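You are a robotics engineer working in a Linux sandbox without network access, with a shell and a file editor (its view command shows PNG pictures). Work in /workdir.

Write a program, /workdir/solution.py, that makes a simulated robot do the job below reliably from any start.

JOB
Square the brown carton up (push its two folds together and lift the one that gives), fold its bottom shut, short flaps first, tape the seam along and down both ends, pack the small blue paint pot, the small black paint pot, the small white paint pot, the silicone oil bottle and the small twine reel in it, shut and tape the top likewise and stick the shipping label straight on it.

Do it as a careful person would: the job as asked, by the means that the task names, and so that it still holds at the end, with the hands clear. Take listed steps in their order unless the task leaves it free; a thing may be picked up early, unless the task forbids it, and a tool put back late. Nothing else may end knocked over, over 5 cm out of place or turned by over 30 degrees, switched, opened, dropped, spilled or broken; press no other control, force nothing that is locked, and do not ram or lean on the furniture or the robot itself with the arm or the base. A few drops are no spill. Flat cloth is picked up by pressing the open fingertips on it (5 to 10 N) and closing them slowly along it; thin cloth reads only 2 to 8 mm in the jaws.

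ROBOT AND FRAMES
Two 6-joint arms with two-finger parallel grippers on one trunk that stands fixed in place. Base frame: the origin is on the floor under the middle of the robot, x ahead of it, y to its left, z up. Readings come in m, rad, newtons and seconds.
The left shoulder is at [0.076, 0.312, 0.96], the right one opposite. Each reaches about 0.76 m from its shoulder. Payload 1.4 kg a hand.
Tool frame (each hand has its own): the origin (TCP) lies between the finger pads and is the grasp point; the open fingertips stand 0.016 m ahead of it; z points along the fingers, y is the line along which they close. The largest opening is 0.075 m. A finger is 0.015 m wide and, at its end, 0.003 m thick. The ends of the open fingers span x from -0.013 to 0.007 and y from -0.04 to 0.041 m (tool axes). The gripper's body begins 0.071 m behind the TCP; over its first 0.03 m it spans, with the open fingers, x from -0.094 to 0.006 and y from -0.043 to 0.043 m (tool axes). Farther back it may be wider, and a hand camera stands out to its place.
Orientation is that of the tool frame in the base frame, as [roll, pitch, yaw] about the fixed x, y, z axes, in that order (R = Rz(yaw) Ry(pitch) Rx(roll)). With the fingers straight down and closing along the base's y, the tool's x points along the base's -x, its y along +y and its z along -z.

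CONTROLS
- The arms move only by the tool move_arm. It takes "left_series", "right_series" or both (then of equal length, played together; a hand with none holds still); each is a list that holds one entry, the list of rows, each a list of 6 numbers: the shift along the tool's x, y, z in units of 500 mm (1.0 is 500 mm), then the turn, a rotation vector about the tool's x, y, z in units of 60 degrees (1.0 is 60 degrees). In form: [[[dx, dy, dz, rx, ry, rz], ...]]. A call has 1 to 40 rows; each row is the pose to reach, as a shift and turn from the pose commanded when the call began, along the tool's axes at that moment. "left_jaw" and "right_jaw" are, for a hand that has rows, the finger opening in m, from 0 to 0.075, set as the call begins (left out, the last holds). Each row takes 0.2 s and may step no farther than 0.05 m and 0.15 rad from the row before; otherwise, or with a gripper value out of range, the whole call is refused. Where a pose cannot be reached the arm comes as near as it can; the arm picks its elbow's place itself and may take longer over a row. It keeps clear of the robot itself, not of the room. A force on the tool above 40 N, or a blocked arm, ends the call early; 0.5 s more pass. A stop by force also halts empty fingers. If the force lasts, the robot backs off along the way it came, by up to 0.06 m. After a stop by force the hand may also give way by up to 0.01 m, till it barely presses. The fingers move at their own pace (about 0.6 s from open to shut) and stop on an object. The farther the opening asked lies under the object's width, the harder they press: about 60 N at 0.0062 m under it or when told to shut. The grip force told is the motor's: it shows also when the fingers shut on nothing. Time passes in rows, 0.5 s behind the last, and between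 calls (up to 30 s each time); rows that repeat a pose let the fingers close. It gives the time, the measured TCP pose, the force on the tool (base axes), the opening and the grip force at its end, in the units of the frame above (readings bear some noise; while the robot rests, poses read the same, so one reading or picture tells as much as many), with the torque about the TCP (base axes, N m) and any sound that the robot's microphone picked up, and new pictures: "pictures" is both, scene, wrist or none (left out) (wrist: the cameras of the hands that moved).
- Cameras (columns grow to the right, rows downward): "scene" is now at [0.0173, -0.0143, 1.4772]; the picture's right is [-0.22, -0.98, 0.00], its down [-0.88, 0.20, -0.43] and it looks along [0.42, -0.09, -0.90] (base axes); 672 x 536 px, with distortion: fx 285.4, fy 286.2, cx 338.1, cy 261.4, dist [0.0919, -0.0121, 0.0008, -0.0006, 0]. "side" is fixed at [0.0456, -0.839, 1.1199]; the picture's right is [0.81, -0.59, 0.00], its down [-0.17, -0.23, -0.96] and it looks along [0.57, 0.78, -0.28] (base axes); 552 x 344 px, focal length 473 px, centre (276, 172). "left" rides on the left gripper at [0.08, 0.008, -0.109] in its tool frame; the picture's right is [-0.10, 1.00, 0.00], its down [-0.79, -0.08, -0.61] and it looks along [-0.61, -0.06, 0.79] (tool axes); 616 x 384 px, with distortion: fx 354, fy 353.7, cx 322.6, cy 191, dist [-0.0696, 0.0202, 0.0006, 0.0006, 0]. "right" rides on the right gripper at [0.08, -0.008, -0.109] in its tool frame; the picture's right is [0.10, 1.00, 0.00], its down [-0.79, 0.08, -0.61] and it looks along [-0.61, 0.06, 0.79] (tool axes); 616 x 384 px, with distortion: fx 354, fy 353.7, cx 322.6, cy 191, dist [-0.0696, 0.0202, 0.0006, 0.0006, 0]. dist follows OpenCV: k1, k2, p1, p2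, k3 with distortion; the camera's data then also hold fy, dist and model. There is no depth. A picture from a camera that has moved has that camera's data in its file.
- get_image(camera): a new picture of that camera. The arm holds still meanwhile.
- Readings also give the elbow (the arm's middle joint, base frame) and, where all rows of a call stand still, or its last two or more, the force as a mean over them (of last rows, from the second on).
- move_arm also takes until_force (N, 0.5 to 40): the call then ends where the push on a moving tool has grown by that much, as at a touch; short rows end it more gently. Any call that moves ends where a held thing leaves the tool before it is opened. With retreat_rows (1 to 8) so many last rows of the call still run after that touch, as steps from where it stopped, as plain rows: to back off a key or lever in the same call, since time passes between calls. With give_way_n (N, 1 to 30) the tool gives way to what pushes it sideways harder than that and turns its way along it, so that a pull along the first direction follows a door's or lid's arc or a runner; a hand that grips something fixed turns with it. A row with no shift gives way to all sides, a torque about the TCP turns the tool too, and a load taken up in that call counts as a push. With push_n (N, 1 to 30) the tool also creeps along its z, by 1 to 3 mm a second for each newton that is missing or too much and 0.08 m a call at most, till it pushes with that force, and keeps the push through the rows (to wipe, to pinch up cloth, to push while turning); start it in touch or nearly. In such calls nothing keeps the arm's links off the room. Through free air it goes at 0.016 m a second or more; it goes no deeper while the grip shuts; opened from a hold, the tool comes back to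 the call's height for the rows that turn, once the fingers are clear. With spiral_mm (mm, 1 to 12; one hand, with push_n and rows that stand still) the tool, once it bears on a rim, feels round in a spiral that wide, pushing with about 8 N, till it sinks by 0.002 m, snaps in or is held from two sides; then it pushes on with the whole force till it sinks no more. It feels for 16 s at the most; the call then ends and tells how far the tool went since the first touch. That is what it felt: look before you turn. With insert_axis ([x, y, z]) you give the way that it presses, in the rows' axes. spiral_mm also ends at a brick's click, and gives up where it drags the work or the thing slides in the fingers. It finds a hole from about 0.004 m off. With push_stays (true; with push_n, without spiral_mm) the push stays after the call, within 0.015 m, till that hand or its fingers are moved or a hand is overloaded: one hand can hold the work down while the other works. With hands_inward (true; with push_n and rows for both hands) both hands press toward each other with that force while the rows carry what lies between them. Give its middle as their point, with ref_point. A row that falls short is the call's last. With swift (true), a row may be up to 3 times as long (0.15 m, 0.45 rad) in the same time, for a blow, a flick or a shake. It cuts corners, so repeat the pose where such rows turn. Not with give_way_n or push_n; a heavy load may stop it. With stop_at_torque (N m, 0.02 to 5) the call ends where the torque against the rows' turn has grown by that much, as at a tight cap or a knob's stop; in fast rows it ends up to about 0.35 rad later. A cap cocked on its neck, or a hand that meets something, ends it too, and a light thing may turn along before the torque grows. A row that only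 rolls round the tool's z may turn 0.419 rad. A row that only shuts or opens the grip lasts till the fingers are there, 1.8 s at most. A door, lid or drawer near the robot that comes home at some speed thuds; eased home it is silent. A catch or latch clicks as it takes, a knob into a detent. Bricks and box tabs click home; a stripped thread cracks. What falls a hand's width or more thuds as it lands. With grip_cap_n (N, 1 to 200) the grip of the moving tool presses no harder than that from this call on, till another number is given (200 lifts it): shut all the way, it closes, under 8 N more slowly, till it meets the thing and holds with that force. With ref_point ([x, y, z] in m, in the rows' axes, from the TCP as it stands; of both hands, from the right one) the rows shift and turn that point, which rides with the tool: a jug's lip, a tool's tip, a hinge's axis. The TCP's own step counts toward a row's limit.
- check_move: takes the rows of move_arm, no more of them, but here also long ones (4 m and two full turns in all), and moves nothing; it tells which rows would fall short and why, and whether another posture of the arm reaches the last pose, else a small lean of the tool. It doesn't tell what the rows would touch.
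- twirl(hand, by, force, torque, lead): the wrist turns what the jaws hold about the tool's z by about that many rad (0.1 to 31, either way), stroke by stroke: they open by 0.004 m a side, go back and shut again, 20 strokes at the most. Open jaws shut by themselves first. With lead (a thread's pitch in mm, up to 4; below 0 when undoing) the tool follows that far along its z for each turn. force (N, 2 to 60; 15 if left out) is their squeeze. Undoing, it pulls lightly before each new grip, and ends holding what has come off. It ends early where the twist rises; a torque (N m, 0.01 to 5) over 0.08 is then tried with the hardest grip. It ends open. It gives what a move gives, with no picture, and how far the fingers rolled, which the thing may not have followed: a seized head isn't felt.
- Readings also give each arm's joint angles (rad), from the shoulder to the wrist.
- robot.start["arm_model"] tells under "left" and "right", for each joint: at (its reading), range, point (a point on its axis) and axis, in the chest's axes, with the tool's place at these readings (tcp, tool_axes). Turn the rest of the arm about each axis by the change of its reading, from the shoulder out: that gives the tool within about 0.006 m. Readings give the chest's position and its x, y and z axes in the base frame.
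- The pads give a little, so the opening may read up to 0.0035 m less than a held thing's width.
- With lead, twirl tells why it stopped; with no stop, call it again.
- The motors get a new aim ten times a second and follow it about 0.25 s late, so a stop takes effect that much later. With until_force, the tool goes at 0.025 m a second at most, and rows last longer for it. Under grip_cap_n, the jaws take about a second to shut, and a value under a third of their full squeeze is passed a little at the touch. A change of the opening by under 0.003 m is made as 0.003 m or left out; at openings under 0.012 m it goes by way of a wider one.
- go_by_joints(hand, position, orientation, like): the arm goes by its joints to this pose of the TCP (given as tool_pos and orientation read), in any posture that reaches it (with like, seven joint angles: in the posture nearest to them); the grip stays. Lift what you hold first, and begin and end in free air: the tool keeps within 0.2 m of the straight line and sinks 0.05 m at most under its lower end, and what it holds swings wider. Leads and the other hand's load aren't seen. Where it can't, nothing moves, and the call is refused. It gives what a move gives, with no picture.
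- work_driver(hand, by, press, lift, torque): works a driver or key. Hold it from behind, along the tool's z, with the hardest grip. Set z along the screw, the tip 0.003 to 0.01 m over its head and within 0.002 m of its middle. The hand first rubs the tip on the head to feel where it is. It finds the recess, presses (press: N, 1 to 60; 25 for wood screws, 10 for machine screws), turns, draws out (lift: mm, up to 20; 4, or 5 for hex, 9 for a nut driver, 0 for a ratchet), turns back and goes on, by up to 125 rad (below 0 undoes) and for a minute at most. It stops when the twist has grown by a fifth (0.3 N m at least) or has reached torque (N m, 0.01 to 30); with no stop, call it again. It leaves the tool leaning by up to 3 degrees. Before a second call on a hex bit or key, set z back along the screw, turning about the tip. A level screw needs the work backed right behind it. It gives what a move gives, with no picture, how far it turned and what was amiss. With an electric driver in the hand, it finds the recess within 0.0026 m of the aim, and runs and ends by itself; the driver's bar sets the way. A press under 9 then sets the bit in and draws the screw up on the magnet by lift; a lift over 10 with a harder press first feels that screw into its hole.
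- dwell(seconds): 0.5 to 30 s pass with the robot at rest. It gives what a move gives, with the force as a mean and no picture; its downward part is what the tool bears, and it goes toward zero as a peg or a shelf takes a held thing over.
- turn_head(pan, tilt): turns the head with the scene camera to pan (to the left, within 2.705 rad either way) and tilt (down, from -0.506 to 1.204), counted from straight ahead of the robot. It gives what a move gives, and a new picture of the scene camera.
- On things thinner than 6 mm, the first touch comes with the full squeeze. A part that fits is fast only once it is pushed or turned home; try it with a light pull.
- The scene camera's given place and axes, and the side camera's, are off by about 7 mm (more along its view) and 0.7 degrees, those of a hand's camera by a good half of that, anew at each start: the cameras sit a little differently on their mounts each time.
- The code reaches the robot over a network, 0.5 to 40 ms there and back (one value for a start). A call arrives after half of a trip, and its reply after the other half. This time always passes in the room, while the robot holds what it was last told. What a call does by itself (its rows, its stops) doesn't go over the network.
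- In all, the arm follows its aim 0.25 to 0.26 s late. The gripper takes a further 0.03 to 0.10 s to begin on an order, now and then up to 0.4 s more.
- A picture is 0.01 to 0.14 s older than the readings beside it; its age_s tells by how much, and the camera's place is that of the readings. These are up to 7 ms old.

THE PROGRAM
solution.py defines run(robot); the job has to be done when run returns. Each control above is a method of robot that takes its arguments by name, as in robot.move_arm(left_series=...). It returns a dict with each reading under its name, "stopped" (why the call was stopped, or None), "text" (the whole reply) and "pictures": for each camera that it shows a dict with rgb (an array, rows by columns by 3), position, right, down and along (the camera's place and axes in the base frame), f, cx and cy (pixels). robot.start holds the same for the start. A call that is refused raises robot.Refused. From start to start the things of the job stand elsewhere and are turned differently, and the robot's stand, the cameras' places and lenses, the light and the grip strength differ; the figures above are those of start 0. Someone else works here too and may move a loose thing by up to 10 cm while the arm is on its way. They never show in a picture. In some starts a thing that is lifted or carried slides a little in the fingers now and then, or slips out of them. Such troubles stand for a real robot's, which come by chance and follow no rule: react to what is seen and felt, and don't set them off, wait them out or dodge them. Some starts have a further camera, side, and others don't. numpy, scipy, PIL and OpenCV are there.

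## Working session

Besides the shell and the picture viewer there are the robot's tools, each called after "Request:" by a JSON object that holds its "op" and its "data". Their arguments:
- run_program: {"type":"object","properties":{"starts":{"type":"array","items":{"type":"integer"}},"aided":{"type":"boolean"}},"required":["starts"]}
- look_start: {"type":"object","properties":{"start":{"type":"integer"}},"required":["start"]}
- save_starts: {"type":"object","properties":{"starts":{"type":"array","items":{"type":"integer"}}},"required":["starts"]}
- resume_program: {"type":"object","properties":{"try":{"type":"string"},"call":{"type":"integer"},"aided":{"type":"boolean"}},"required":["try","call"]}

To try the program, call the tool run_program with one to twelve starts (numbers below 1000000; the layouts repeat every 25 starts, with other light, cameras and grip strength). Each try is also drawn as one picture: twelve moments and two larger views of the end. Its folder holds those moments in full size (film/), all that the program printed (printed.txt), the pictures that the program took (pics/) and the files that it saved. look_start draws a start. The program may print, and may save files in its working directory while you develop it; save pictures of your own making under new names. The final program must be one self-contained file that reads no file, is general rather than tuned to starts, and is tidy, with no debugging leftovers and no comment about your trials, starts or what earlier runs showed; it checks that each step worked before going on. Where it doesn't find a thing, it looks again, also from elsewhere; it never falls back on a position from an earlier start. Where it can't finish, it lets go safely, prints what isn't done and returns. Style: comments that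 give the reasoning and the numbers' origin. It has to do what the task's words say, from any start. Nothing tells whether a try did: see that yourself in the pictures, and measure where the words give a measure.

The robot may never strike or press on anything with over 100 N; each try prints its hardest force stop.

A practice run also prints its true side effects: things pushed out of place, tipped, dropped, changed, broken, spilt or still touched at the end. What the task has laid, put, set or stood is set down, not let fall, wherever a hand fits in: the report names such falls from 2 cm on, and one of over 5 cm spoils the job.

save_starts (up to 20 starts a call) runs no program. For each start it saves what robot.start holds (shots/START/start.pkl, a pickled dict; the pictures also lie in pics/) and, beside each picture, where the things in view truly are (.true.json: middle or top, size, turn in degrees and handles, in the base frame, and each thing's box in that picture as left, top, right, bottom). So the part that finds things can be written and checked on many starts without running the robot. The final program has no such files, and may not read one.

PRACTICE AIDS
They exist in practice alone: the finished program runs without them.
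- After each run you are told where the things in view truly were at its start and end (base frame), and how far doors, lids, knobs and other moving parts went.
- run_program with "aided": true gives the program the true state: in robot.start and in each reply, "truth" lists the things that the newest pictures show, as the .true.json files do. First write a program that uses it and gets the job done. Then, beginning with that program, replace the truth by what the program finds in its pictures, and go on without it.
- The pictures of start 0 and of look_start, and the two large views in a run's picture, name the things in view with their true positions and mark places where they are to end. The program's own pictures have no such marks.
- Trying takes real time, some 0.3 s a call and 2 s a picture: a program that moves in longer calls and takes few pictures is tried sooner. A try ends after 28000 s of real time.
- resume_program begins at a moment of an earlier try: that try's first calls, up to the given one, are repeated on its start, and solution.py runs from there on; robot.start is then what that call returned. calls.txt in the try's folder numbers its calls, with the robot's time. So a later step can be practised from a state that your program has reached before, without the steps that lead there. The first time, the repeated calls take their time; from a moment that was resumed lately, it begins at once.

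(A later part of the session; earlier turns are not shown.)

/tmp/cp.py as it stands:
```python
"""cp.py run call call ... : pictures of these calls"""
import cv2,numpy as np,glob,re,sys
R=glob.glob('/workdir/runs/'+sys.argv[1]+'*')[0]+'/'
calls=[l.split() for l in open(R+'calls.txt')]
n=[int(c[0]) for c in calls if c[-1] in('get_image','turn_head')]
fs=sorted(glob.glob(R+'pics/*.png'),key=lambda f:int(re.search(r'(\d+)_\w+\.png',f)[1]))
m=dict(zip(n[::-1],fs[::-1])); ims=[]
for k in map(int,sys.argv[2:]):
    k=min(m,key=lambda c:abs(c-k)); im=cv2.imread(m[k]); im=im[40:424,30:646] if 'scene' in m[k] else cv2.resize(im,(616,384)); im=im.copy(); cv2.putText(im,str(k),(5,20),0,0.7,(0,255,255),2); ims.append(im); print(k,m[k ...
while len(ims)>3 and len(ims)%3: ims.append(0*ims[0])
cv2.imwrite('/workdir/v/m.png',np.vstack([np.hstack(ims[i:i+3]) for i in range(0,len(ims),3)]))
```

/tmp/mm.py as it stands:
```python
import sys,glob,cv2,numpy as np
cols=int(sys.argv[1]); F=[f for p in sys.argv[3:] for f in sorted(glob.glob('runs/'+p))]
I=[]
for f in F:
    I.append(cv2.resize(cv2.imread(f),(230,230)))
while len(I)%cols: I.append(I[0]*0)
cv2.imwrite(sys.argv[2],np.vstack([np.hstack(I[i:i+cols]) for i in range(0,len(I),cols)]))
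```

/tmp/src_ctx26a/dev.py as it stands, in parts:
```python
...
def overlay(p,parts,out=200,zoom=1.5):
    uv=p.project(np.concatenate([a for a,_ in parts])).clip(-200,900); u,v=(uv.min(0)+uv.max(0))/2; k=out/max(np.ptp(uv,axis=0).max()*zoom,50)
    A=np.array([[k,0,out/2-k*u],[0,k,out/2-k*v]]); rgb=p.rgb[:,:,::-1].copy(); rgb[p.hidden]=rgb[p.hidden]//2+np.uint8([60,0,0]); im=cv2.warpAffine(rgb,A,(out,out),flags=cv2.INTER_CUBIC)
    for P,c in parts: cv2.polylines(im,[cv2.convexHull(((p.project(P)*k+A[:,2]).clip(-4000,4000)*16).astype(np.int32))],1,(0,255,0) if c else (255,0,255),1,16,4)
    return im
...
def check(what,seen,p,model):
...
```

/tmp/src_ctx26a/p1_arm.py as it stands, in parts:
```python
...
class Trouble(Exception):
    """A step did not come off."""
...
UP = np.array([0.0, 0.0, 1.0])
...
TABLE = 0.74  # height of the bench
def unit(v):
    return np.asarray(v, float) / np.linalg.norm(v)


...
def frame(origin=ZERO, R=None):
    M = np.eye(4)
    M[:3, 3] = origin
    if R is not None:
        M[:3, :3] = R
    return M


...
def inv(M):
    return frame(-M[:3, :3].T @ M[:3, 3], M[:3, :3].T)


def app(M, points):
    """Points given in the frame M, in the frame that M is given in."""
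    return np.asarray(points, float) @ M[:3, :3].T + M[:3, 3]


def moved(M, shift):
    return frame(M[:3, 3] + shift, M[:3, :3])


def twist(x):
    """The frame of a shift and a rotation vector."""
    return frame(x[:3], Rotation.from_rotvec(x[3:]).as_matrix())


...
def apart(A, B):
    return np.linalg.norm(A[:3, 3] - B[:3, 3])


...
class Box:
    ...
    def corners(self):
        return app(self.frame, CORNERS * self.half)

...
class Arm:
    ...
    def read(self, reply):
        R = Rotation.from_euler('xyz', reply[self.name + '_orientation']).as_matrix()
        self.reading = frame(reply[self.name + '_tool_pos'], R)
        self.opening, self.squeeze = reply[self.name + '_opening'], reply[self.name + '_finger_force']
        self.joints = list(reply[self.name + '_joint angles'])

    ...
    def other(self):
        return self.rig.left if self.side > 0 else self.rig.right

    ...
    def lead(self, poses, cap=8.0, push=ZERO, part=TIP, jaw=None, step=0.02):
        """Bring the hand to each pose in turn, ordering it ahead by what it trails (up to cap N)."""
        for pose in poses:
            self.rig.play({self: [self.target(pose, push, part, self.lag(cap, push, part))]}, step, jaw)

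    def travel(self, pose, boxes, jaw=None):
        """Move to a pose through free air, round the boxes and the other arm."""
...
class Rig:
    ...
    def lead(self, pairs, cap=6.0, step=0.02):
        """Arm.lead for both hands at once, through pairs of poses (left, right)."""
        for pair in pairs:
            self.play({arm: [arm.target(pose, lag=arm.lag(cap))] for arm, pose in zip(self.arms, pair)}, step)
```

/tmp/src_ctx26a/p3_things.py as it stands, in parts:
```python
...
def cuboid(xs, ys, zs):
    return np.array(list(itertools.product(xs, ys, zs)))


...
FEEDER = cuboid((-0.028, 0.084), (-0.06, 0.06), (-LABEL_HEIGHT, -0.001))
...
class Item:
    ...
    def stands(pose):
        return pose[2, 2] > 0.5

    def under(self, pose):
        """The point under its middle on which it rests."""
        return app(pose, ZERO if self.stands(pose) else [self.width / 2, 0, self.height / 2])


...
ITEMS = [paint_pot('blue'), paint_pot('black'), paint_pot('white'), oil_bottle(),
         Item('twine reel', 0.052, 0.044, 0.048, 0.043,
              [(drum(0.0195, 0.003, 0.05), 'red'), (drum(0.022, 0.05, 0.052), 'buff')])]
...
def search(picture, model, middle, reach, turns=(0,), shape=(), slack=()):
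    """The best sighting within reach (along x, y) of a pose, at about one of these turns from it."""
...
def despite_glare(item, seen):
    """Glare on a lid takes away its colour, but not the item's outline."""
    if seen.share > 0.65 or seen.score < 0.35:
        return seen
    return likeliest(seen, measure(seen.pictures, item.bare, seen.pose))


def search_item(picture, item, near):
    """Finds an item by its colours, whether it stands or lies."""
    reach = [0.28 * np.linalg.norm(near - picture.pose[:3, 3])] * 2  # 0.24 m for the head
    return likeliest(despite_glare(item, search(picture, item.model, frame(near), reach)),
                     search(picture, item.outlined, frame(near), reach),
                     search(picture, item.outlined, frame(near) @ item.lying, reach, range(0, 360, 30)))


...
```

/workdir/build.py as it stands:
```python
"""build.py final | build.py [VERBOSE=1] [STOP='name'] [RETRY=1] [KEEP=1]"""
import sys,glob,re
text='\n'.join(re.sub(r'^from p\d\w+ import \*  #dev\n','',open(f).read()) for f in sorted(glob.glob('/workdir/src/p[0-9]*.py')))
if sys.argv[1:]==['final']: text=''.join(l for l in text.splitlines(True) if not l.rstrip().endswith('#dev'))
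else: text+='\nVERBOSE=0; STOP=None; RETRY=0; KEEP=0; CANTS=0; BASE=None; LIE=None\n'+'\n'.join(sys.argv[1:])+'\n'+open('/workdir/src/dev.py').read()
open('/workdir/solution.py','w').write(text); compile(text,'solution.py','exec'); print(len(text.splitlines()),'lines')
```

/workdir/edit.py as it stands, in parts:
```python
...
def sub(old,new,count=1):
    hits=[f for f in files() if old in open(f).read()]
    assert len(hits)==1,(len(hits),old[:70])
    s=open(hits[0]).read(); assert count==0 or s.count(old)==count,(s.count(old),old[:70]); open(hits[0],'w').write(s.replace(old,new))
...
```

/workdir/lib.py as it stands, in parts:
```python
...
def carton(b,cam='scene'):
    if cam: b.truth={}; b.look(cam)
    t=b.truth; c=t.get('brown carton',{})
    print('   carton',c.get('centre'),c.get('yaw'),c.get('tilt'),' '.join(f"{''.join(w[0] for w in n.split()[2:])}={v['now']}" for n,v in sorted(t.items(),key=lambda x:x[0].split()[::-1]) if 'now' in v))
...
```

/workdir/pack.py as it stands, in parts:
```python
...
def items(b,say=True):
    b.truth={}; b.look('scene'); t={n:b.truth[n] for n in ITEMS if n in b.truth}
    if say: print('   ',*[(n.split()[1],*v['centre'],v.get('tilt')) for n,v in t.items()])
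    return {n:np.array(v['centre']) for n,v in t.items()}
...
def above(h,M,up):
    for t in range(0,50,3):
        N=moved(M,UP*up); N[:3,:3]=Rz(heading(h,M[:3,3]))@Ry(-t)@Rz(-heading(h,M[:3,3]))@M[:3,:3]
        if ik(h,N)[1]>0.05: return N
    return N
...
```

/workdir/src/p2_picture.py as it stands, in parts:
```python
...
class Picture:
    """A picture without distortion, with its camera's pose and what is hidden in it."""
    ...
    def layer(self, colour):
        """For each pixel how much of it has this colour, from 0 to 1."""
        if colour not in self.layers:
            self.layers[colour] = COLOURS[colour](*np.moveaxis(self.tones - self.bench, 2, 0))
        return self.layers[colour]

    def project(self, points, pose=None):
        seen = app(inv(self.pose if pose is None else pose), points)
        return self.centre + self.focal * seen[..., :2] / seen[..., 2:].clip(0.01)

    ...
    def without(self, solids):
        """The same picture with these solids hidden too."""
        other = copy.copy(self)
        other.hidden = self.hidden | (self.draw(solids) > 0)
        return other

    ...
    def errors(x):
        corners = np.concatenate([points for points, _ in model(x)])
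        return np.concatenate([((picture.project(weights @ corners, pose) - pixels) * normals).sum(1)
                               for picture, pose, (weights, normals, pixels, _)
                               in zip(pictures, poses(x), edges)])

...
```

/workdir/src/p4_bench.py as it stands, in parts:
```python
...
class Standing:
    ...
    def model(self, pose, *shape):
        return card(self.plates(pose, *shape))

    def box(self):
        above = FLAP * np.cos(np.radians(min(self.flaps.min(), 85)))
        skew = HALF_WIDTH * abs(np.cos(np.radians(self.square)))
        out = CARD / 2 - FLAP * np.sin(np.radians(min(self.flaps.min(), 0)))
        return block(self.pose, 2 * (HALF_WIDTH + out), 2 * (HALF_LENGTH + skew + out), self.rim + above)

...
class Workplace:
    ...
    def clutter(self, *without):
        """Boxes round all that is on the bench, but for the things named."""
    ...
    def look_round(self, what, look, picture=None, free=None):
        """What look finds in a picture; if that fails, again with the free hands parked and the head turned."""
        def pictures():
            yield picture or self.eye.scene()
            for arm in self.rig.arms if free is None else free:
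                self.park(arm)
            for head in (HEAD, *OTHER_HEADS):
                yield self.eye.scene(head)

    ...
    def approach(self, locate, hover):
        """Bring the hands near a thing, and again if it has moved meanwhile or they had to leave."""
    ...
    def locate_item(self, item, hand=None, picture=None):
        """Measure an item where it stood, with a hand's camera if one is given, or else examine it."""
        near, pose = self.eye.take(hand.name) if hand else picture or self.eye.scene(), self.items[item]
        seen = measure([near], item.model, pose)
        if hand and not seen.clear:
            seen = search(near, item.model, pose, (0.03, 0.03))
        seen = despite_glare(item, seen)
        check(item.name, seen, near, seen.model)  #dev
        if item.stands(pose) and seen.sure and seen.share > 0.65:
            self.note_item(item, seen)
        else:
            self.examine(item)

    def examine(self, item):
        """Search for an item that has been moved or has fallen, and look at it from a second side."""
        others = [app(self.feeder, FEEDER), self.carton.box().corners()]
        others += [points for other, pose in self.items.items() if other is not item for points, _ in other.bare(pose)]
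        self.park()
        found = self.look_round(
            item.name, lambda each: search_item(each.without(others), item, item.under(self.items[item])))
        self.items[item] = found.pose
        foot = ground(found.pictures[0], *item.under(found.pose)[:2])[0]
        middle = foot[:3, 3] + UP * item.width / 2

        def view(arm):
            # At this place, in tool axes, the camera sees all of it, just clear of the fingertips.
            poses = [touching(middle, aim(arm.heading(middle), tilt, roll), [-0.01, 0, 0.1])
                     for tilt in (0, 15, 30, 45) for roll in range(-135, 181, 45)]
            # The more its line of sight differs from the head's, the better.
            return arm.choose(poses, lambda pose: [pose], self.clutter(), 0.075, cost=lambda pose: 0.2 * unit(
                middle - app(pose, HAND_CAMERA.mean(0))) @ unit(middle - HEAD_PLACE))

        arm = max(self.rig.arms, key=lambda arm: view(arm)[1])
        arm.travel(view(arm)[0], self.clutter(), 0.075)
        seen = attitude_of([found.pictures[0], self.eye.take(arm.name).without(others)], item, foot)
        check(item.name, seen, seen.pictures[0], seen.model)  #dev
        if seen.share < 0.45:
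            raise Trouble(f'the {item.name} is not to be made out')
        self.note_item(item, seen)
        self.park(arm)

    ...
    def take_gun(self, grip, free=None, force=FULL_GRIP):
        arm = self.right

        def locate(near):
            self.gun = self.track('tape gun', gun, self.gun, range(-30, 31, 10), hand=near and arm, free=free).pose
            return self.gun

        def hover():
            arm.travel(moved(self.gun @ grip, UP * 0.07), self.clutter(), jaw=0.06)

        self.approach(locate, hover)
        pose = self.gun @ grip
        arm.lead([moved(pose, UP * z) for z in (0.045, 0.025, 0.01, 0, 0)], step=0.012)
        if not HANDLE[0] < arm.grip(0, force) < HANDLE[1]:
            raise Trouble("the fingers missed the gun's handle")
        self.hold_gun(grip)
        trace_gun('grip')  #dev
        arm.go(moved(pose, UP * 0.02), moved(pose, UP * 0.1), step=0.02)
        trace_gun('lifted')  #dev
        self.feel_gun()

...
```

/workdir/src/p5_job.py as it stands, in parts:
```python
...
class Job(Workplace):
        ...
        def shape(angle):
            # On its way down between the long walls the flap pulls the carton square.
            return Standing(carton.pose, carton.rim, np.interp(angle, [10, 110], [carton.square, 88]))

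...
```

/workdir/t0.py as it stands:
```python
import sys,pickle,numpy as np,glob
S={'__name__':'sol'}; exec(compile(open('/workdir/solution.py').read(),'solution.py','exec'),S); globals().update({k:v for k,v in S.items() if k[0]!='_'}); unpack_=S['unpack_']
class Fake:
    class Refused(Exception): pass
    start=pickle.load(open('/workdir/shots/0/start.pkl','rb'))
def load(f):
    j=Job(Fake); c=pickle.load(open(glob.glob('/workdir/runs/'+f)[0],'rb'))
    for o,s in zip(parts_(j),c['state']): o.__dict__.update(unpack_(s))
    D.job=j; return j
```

```bash
cd /workdir; sed -n '/second half of the top/,$p' runs/146_start200/out.txt | grep -v "^(" | cut -c1-190 | head -90; python /tmp/mm.py 6 v/m.png '146_start199/o05[5-9]*' '146_start199/o060*' ; cp v/m.png v/m1.png; python /tmp/cp.py 146_start199 604 607 561
```

```text
== 958 t1618 (1314s) tape the second half of the top seam
   959 see tape gun [ 0.305 -0.728] 20 0.98 0.87 1.0 e  
   ck 959
   960 see carton [ 0.441 -0.224] -2 [93. 87. 81. 91. 88.] 1.00 0.85 0.5 e  
   962 see carton [ 0.441 -0.224] -2 [93. 87. 81. 90. 88.] 0.99 0.76 0.6 e [-3. 10.] fb=90 lb=90 bt=90 ft=90 lt=90 rt=96 lw=88
    969 held 39 l [ -0.  60. 112.] o44 F[1. 1. 9.]
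   970 see carton [ 0.441 -0.224] -2 [93. 90. 90. 90. 90.] 1.00 0.74 0.7 e [-3. 11.] bb=90 fb=90 lb=90 bt=90 ft=90 lt=90 lw=88
   971 see tape gun [ 0.305 -0.728] 20 0.98 0.87 1.0 e  
   973 see tape gun [ 0.298 -0.731] 20 0.91 0.82 0.4 e [3. 3. 0.] 1 
    heard 981 thud
    lost 981 ['right'] 
Could not tape the second half of the top seam: a move ended early: stopped in row 30 (right hand): the held thing left the tool; the commanded pose is now the measured one.
FAILED 981 ['tape_half:2360', 'travel:469', 'play:523']
   988 see carton [ 0.443 -0.223] -2 [94. 91. 87. 89. 90.] 1.00 0.85 0.5 e  
   flaps [91. 87. 89. 90.] bb=90 rb=92 bt=90 ft=90 rt=96
   994 see tape gun [ 0.429 -0.737] 79 0.94 0.78 1.3 e  
   994 see tape gun [ 0.429 -0.737] 79 0.94 0.78 1.3 e  
   carry 90 -24 [ 0.91 -0.41] [ 0.555 -0.431] -93 [0.15 0.05]
   995 see tape gun [ 0.428 -0.737] 79 0.94 0.78 1.3 e  
   997 see tape gun [ 0.424 -0.739] 80 0.88 0.62 2.0 e [5. 7. 2.] 3 
Could not tape the second half of the top seam: the fingers missed the gun's handle.
FAILED 1003 ['tape_half:2352', 'move_gun:1920', 'carry_gun:1832', 'take_gun:1578']
   1009 see carton [ 0.444 -0.223] -2 [94. 91. 87. 88. 90.] 1.00 0.85 0.5 e  
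   flaps [91. 87. 88. 90.] bb=90 rb=92 bt=90 ft=90 rt=96
   1014 see tape gun [ 0.431 -0.737] 79 0.94 0.77 1.4 e  
   carry 90 -24 [ 0.91 -0.41] [ 0.555 -0.431] -93 [0.15 0.05]
   1015 see tape gun [ 0.432 -0.737] 80 0.94 0.77 1.3 e  
   1017 see tape gun [ 0.429 -0.738] 81 0.88 0.61 2.0 e [5. 9. 2.] 3 
Could not tape the second half of the top seam: the fingers missed the gun's handle.
FAILED 1023 ['tape_half:2352', 'move_gun:1920', 'carry_gun:1832', 'take_gun:1578']
   1029 see carton [ 0.443 -0.223] -2 [94. 92. 87. 87. 90.] 1.00 0.85 0.5 e  
   flaps [84. 87. 87. 90.] bb=90 rb=92 bt=90 ft=90 rt=96
   1034 see tape gun [ 0.438 -0.737] 82 0.94 0.76 1.3 e  
   carry 90 -24 [ 0.91 -0.41] [ 0.555 -0.431] -93 [0.15 0.05]
   1035 see tape gun [ 0.438 -0.737] 82 0.94 0.76 1.3 e  
   1037 see tape gun [ 0.435 -0.738] 83 0.84 0.59 2.0 e [5. 8. 2.] 2 
Could not tape the second half of the top seam: the fingers missed the gun's handle.
FAILED 1043 ['tape_half:2352', 'move_gun:1920', 'carry_gun:1832', 'take_gun:1578']
   1048 see carton [ 0.443 -0.223] -2 [94. 85. 86. 86. 90.] 1.00 0.85 0.5 e  
   flaps [90. 86. 86. 90.] bb=90 rb=92 bt=90 ft=90 rt=96
   1053 see tape gun [ 0.456 -0.739] 86 0.88 0.71 1.9 e  
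   carry 90 -35 [ 0.91 -0.41] [ 0.555 -0.431] -93 [0.15 0.05]
   1054 see tape gun [ 0.461 -0.739] 89 0.95 0.74 1.2 e  
   1056 see tape gun [ 0.46  -0.741] 88 0.82 0.50 2.9 e [7. 8. 2.] 0 
    STOP 1060 ['right'] stopped in row 4 (right hand): the arm was blocked (hand on something outside); the comman
    DEV 1060 right 122mm 20deg [ 0.01  0.11  0.06  0.18  0.07 -0.03] 4 STOP
Could not tape the second half of the top seam: a move ended early: stopped in row 4 (right hand): the arm was blocked (hand on something outside); the commanded pose is now the measured one
FAILED 1060 ['tape_half:2352', 'move_gun:1920', 'carry_gun:1832', 'take_gun:1576', 'lead:452', 'play:523']
   1065 see carton [ 0.443 -0.223] -2 [93. 90. 86. 85. 90.] 1.00 0.85 0.5 e  
   flaps [84. 86. 85. 90.] bb=90 rb=92 bt=90 ft=90 rt=96
   1070 see tape gun [ 0.466 -0.738] 90 0.93 0.74 1.3 e  
   carry 90 -35 [ 0.91 -0.41] [ 0.555 -0.431] -93 [0.15 0.05]
   1071 see tape gun [ 0.466 -0.738] 91 0.93 0.74 1.2 e  
   1073 see tape gun [ 0.462 -0.742] 90 0.83 0.69 0.7 e [5. 6. 2.] 1 
    STOP 1077 ['right'] stopped in row 4 (right hand): the arm was blocked (hand on something outside); the comman
    DEV 1077 right 111mm 17deg [ 0.02  0.12  0.03  0.16  0.06 -0.03] 4 STOP
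Could not tape the second half of the top seam: a move ended early: stopped in row 4 (right hand): the arm was blocked (hand on something outside); the commanded pose is now the measured one
FAILED 1077 ['tape_half:2352', 'move_gun:1920', 'carry_gun:1832', 'take_gun:1576', 'lead:452', 'play:523']
GAVE UP
604 /workdir/runs/146_start199/pics/634_scene.png
607 /workdir/runs/146_start199/pics/637_right.png
561 /workdir/runs/146_start199/pics/590_left.png
```

View /workdir/v/m1.png

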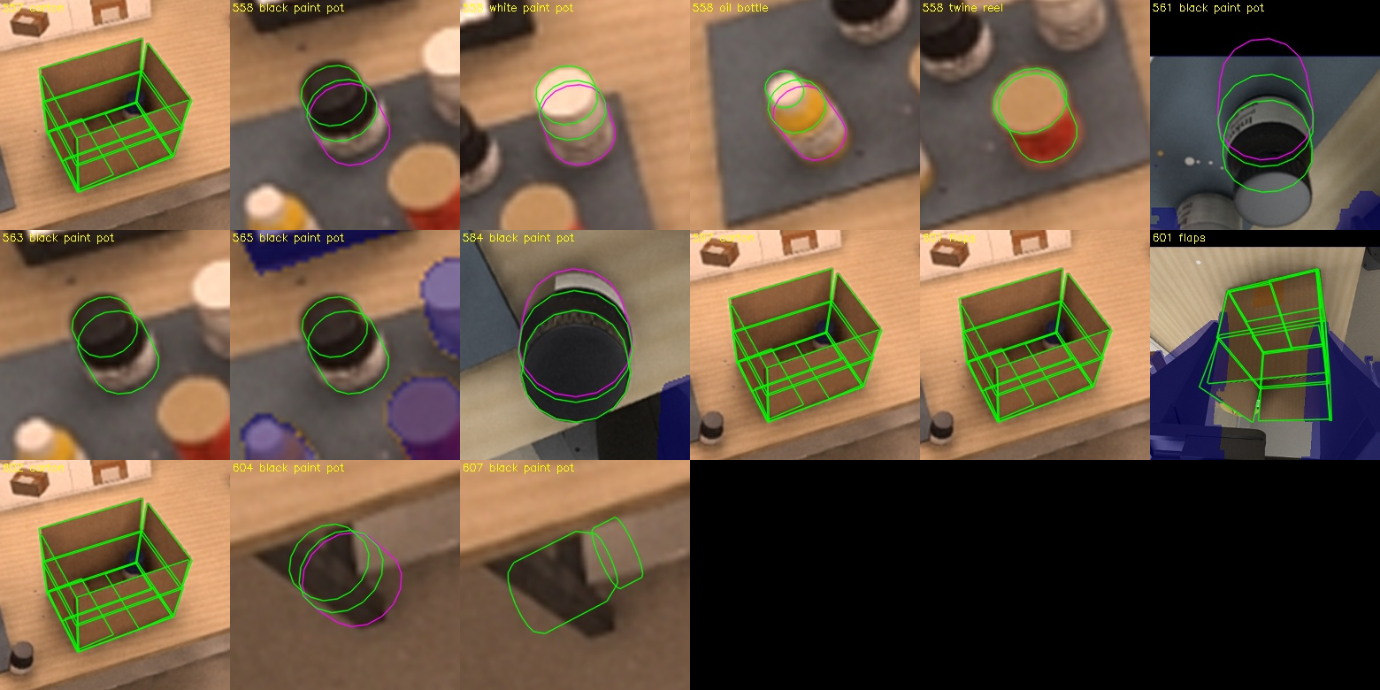

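View /workdir/v/m.png

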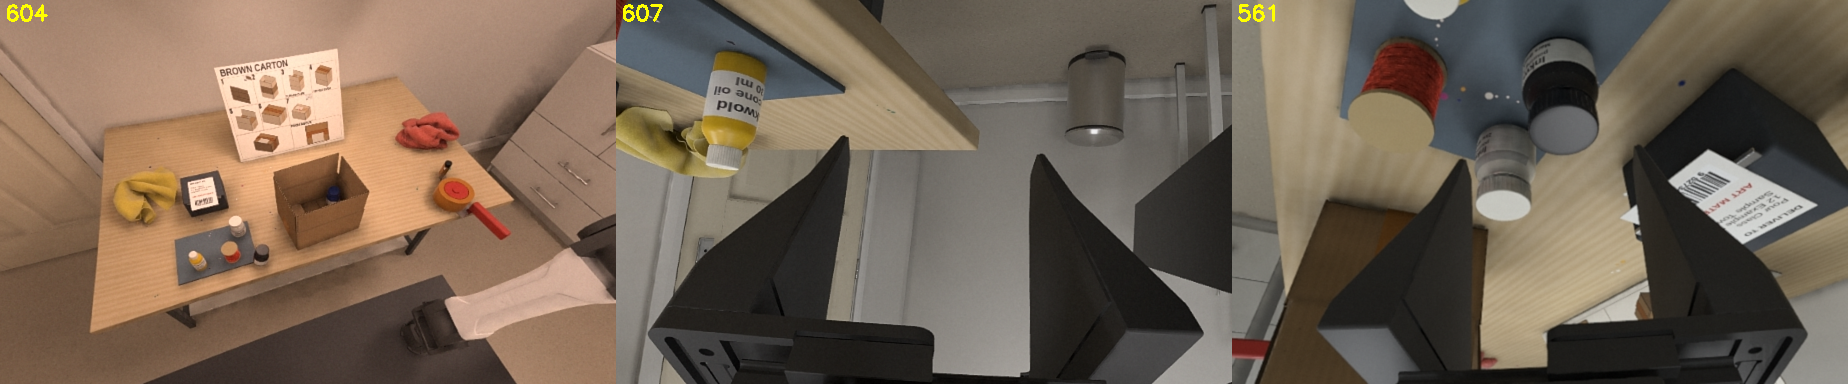

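```bash
cd /workdir; python /tmp/mm.py 6 v/m1.png '146_start200/o099[4-9]*' '146_start200/o10[157][1-7]*' ; python /tmp/cp.py 146_start200 994 997 1056; grep -n "oil bottle" runs/146_start196/out.txt | tail -22 | cut -c1-150; sed -n '995,1004p;1054,1061p' runs/146_start200/calls.txt | cut -c1-200
```

```text
994 /workdir/runs/146_start200/pics/1024_scene.png
997 /workdir/runs/146_start200/pics/1027_right.png
1056 /workdir/runs/146_start200/pics/1086_right.png
9:   37 see oil bottle [0.359 0.252] 0 0.91 0.66 1.4 e [  6. -11.] 0 
180:   468 see oil bottle [0.359 0.252] 0 0.91 0.66 1.4 e [  6. -11.] 0 
198:   509 see oil bottle [0.359 0.252] 0 0.91 0.68 1.4 e [  6. -11.] 0 
215:   554 see oil bottle [0.359 0.252] 0 0.91 0.68 1.4 e [  6. -11.] 0 
228:== 593 t993 (806s) pack the oil bottle
231:   595 see oil bottle [0.359 0.252] -1 0.91 0.68 1.4 e [  6. -11.] 0 
234:   598 see oil bottle [0.353 0.255] -1 0.93 0.88 0.6 e [ 0. -8.] 0 
238:   615 see oil bottle [0.445 0.09 ] -1 0.63 0.70 0.6 e [ -1. -13.] 0 
239:   618 see oil bottle [0.448 0.089] 0 0.97 0.62 2.0 e [  2. -14.] 0 
241:   620 UNSURE oil bottle [0.463 0.075] 1 0.39 0.64 2.9 e [ 17. -28.] 0 
242:Could not pack the oil bottle: the oil bottle is not to be made out.
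248:   632 see oil bottle [0.448 0.089] 0 0.94 0.62 2.0 e [  2. -14.] 0 
250:   634 UNSURE oil bottle [0.462 0.075] 0 0.36 0.64 3.8 e [ 16. -28.] 0 
251:Could not pack the oil bottle: the oil bottle is not to be made out.
257:   646 see oil bottle [0.448 0.089] 0 0.94 0.62 2.0 e [  2. -14.] 0 
259:   648 see oil bottle [0.446 0.089] 0 0.59 0.54 2.2 e [  0. -14.] 0 
261:   652 see oil bottle [0.448 0.087] 0 0.66 0.70 0.8 e [  2. -16.] 0 
995 1704.6 s get_image
996 1707.6 s move_arm
997 1707.6 s get_image
998 1708.8 s move_arm
999 1709.9 s move_arm
1000 1711.2 s move_arm
1001 1712.2 s move_arm
1002 1712.9 s move_arm
1003 1714.4 s move_arm
1004 1715.4 s move_arm
1054 1796.5 s get_image
1055 1800.1 s move_arm
1056 1800.1 s get_image
1057 1801.3 s move_arm
1058 1802.2 s move_arm
1059 1803.5 s move_arm
1060 1805.3 s move_arm
1061 1806.1 s move_arm
```

View /workdir/v/m.png

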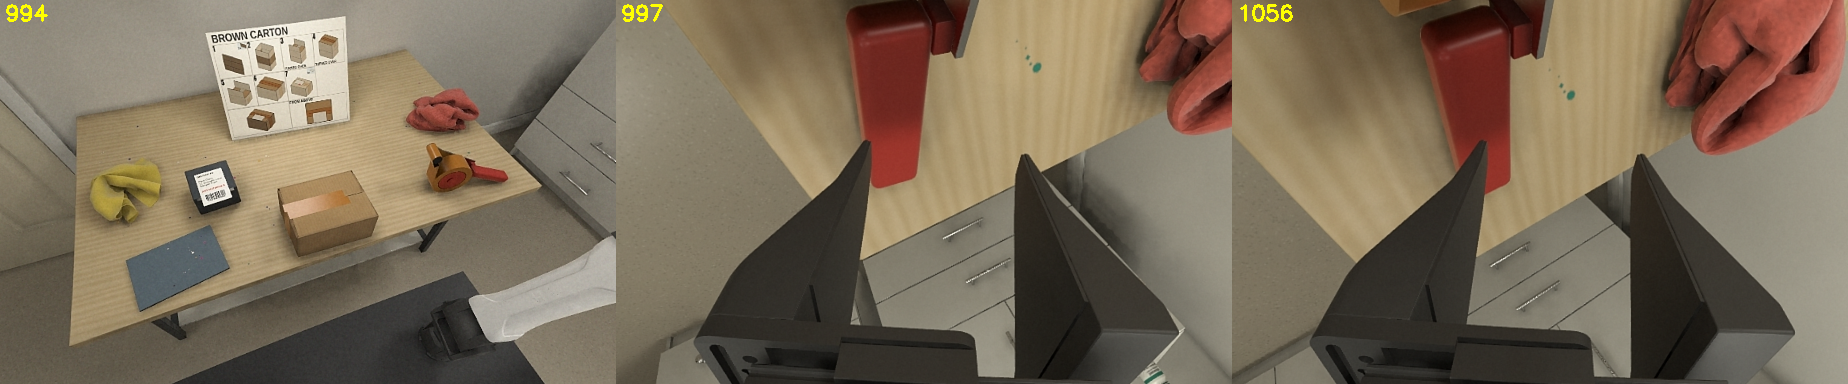

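```bash
cd /workdir; cat > /tmp/e.py <<'E'
from edit import *
sub("""        def hover():
            arm.travel(moved(self.gun @ grip, UP * 0.07), self.clutter(), jaw=0.06)

        self.approach(locate, hover)
        pose = self.gun @ grip
        arm.lead([moved(pose, UP * z) for z in (0.045, 0.025, 0.01, 0, 0)], step=0.012)
""","""        def above(z):
            # However the fingers lean, the handle stays midway between them as they come down.
            across = (self.gun @ grip)[:3, 1]
            return moved(self.gun @ grip, z * unit(UP - across * across[2]))

        self.approach(locate, lambda: arm.travel(above(0.07), self.clutter(), jaw=0.06))
        pose = above(0)
        arm.lead([above(z) for z in (0.045, 0.025, 0.01, 0, 0)], step=0.012)
        print('   at handle', (app(inv(pose), arm.pose[:3, 3]) * 1000).round())  #dev
""")
sub("""            raise Trouble("the fingers missed the gun's handle")""","""            print('   opening', arm.opening)  #dev
            raise Trouble("the fingers missed the gun's handle")""")
sub("""        if item.stands(pose) and seen.sure and seen.share > 0.65:""","""        if item.stands(pose) and seen.sure and (seen.share > 0.65 or hand and apart(seen.pose, pose) < 0.008):""")
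sub("""        found = self.look_round(
            item.name, lambda each: search_item(each.without(others), item, item.under(self.items[item])))
        self.items[item] = found.pose
""","""        last, floor = self.items[item], cuboid((self.edge - 0.2, self.edge), (-0.8, 0.8), [TABLE])
        found = self.look_round(
            item.name, lambda each: search_item(each.without([*others, floor]), item, item.under(last)))
        self.items[item] = found.pose
""")
sub("""        check(item.name, seen, seen.pictures[0], seen.model)  #dev
        if seen.share < 0.45:
""","""        if item.stands(seen.pose) and item.stands(found.pose):
            seen = max(seen, found, key=lambda each: each.share)
        check(item.name, seen, seen.pictures[0], seen.model)  #dev
        if seen.share < 0.45:
            self.items[item] = last
""")
E
PYTHONPATH=. python /tmp/e.py; python build.py VERBOSE=1 RETRY=1; cat > /tmp/pp.py <<'E'
exec(open('t0.py').read())
import json,os
from PIL import Image
def pic(j,run,n,cam='scene'):
    R='runs/'+run; calls=[l.split() for l in open(R+'/calls.txt')]; c=[int(c[0]) for c in calls if c[-1] in('get_image','turn_head')]
    fs=sorted(glob.glob(R+'/pics/*.png'),key=lambda f:int(re.search(r'(\d+)_\w+\.png',f)[1])); f=dict(zip(c[::-1],fs[::-1]))[n]; cam=f.split('_')[-1][:-4]
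    s=json.load(open(f[:-3]+'json')); s['rgb']=np.array(Image.open(f).convert('RGB')); p=Picture(s); p.pose=p.told@twist(j.eye.errors[cam]); p.bench=j.eye.bench[cam]; return p
E
cat > /tmp/a.py <<'E'
exec(open('/tmp/pp.py').read())
j=load('146_start199/ck0601.pkl'); item=ITEMS[1]; p=pic(j,'146_start199',604)
others = [app(j.feeder, FEEDER), j.carton.box().corners()]+[points for other, pose in j.items.items() if other is not item for points, _ in other.bare(pose)]
floor=cuboid((j.edge - 0.2, j.edge), (-0.8, 0.8), [TABLE])
q=p.without([*others,floor]); near=item.under(j.items[item]); print(near); reach=[0.24]*2; ims=[]
for s in (despite_glare(item, search(q, item.model, frame(near), reach)),search(q, item.outlined, frame(near), reach),search(q, item.outlined, frame(near) @ item.lying, reach, range(0, 360, 30)),search(q,item.bare,frame(near),reach)):
    print(s.pose[:3,3],round(s.share,2),round(s.score,2)); ims.append(overlay(q,s.model(s.pose),260,2))
u,v=p.project(np.array([0.396,-0.03,0.80])).round().astype(int); print(p.tones[v-1:v+2,u].mean(0)-p.bench)
for c in ('black','thing'): ims.append(cv2.resize(np.dstack([(q.layer(c)[v-25:v+25,u-25:u+25]*255).astype(np.uint8)]*3),(260,260),interpolation=0))
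h=pic(j,'146_start199',561); print(h.tones[120:128,335:345].mean((0,1))-h.bench)
cv2.imwrite('v/m1.png',np.hstack(ims))
E
python /tmp/a.py; python /tmp/mm.py 6 v/m.png '146_start196/o06[1-3][05824]*'; python - <<'E'
import cv2,numpy as np
a,b=cv2.imread('/workdir/v/m1.png'),cv2.imread('/workdir/v/m.png'); b=cv2.resize(b,None,fx=a.shape[1]/b.shape[1],fy=a.shape[1]/b.shape[1]); cv2.imwrite('/workdir/v/m.png',np.vstack([a,b[:,:a.shape[1]]]))
E
```

```text
3079 lines
[ 0.393 -0.032  0.74 ]
[ 0.39  -0.023  0.74 ] 0.42 0.27
[ 0.397 -0.025  0.74 ] 0.61 0.49
[ 0.429 -0.036  0.762] 0.59 0.47
[ 0.398 -0.026  0.74 ] 0.86 0.81
[-0.097 -0.226 -0.444]
[-0.108 -0.222 -0.329]
```

View /workdir/v/m.png

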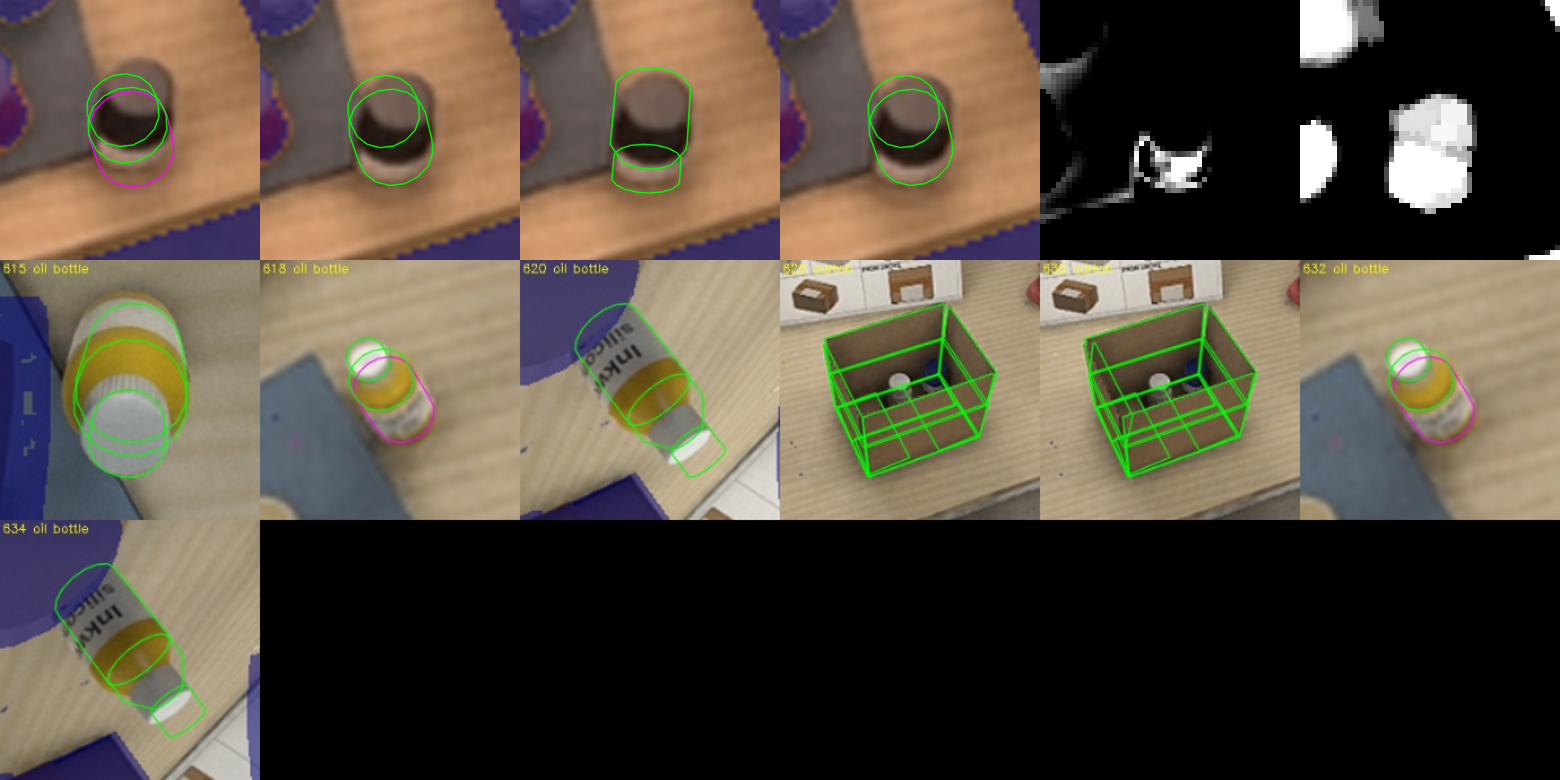

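```bash
cd /workdir && python build.py final && wc -l solution.py && awk 'length>120' solution.py | wc -l && grep -c '#dev' solution.py; grep -n "def search_item" -A45 solution.py | head -120
```

```text
2826 lines
2826 solution.py
0
0
1056:def search_item(picture, item, near):
1057-    """Finds an item by its colours, whether it stands or lies."""
1058-    reach = [0.28 * np.linalg.norm(near - picture.pose[:3, 3])] * 2  # 0.24 m for the head
1059-    return likeliest(despite_glare(item, search(picture, item.model, frame(near), reach)),
1060-                     search(picture, item.outlined, frame(near), reach),
1061-                     search(picture, item.outlined, frame(near) @ item.lying, reach, range(0, 360, 30)))
1062-
1063-
1064-def attitude_of(pictures, item, foot):
1065-    """Whether an item stands or which way it lies, by its bare outline from two sides.
1066-
1067-    From one side alone, a lying pot that points at the camera looks much like a standing one.
1068-    """
1069-    def fitted(attitude):
1070-        first, second = (search(each, item.bare, foot @ attitude, (0.02, 0.02)) for each in pictures)
1071-        # Two cameras agree within 8 mm. One of the many ways to lie fits a little better by chance.
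1072-        astray = max(np.linalg.norm(item.under(first.pose) - item.under(second.pose)) - 0.008, 0)
1073-        return first.merit + second.merit - 10 * astray + 0.1 * item.stands(attitude), likeliest(second, first)
1074-
1075-    fits = [fitted(attitude) for attitude in [frame()] + [frame(R=Rz(by)) @ item.lying for by in range(0, 360, 20)]]
1076-    return max(fits, key=lambda pair: pair[0])[1]
1077-
1078-
1079-# Pan and tilt from which the head sees the whole bench, and two others to look again from.
1080-HEAD, OTHER_HEADS = (-0.35, 1.0), ((0.15, 0.95), (-0.8, 1.0))
1081-BALL = np.r_[RING, RING[:, [2, 0, 1]], RING[:, [1, 2, 0]]]
1082-
1083-
1084-class Eye:
1085-    """The cameras. Its pictures come with corrected poses and with the arms marked as hidden."""
1086-
1087-    def __init__(self, rig):
1088-        self.rig, self.head, self.bench = rig, None, {}
1089-        self.errors = {name: np.zeros(6) for name in ('scene', 'left', 'right')}
1090-        self.mounts = {arm.name: inv(arm.reading) @ Picture(rig.robot.start['pictures'][arm.name]).told
1091-                       for arm in rig.arms}
1092-
1093-    def hand_cameras(self, arm, angles):
1094-        return arm.posture(angles).tools @ self.mounts[arm.name] @ twist(self.errors[arm.name])
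1095-
1096-    def take(self, camera):
1097-        picture = Picture(self.rig.call('get_image', camera=camera)['pictures'][camera])
1098-        picture.pose = picture.told @ twist(self.errors[camera])
1099-        for arm in self.rig.arms:
1100-            if arm.name == camera:
1101-                picture.pose = self.hand_cameras(arm, arm.angles)[0]
```

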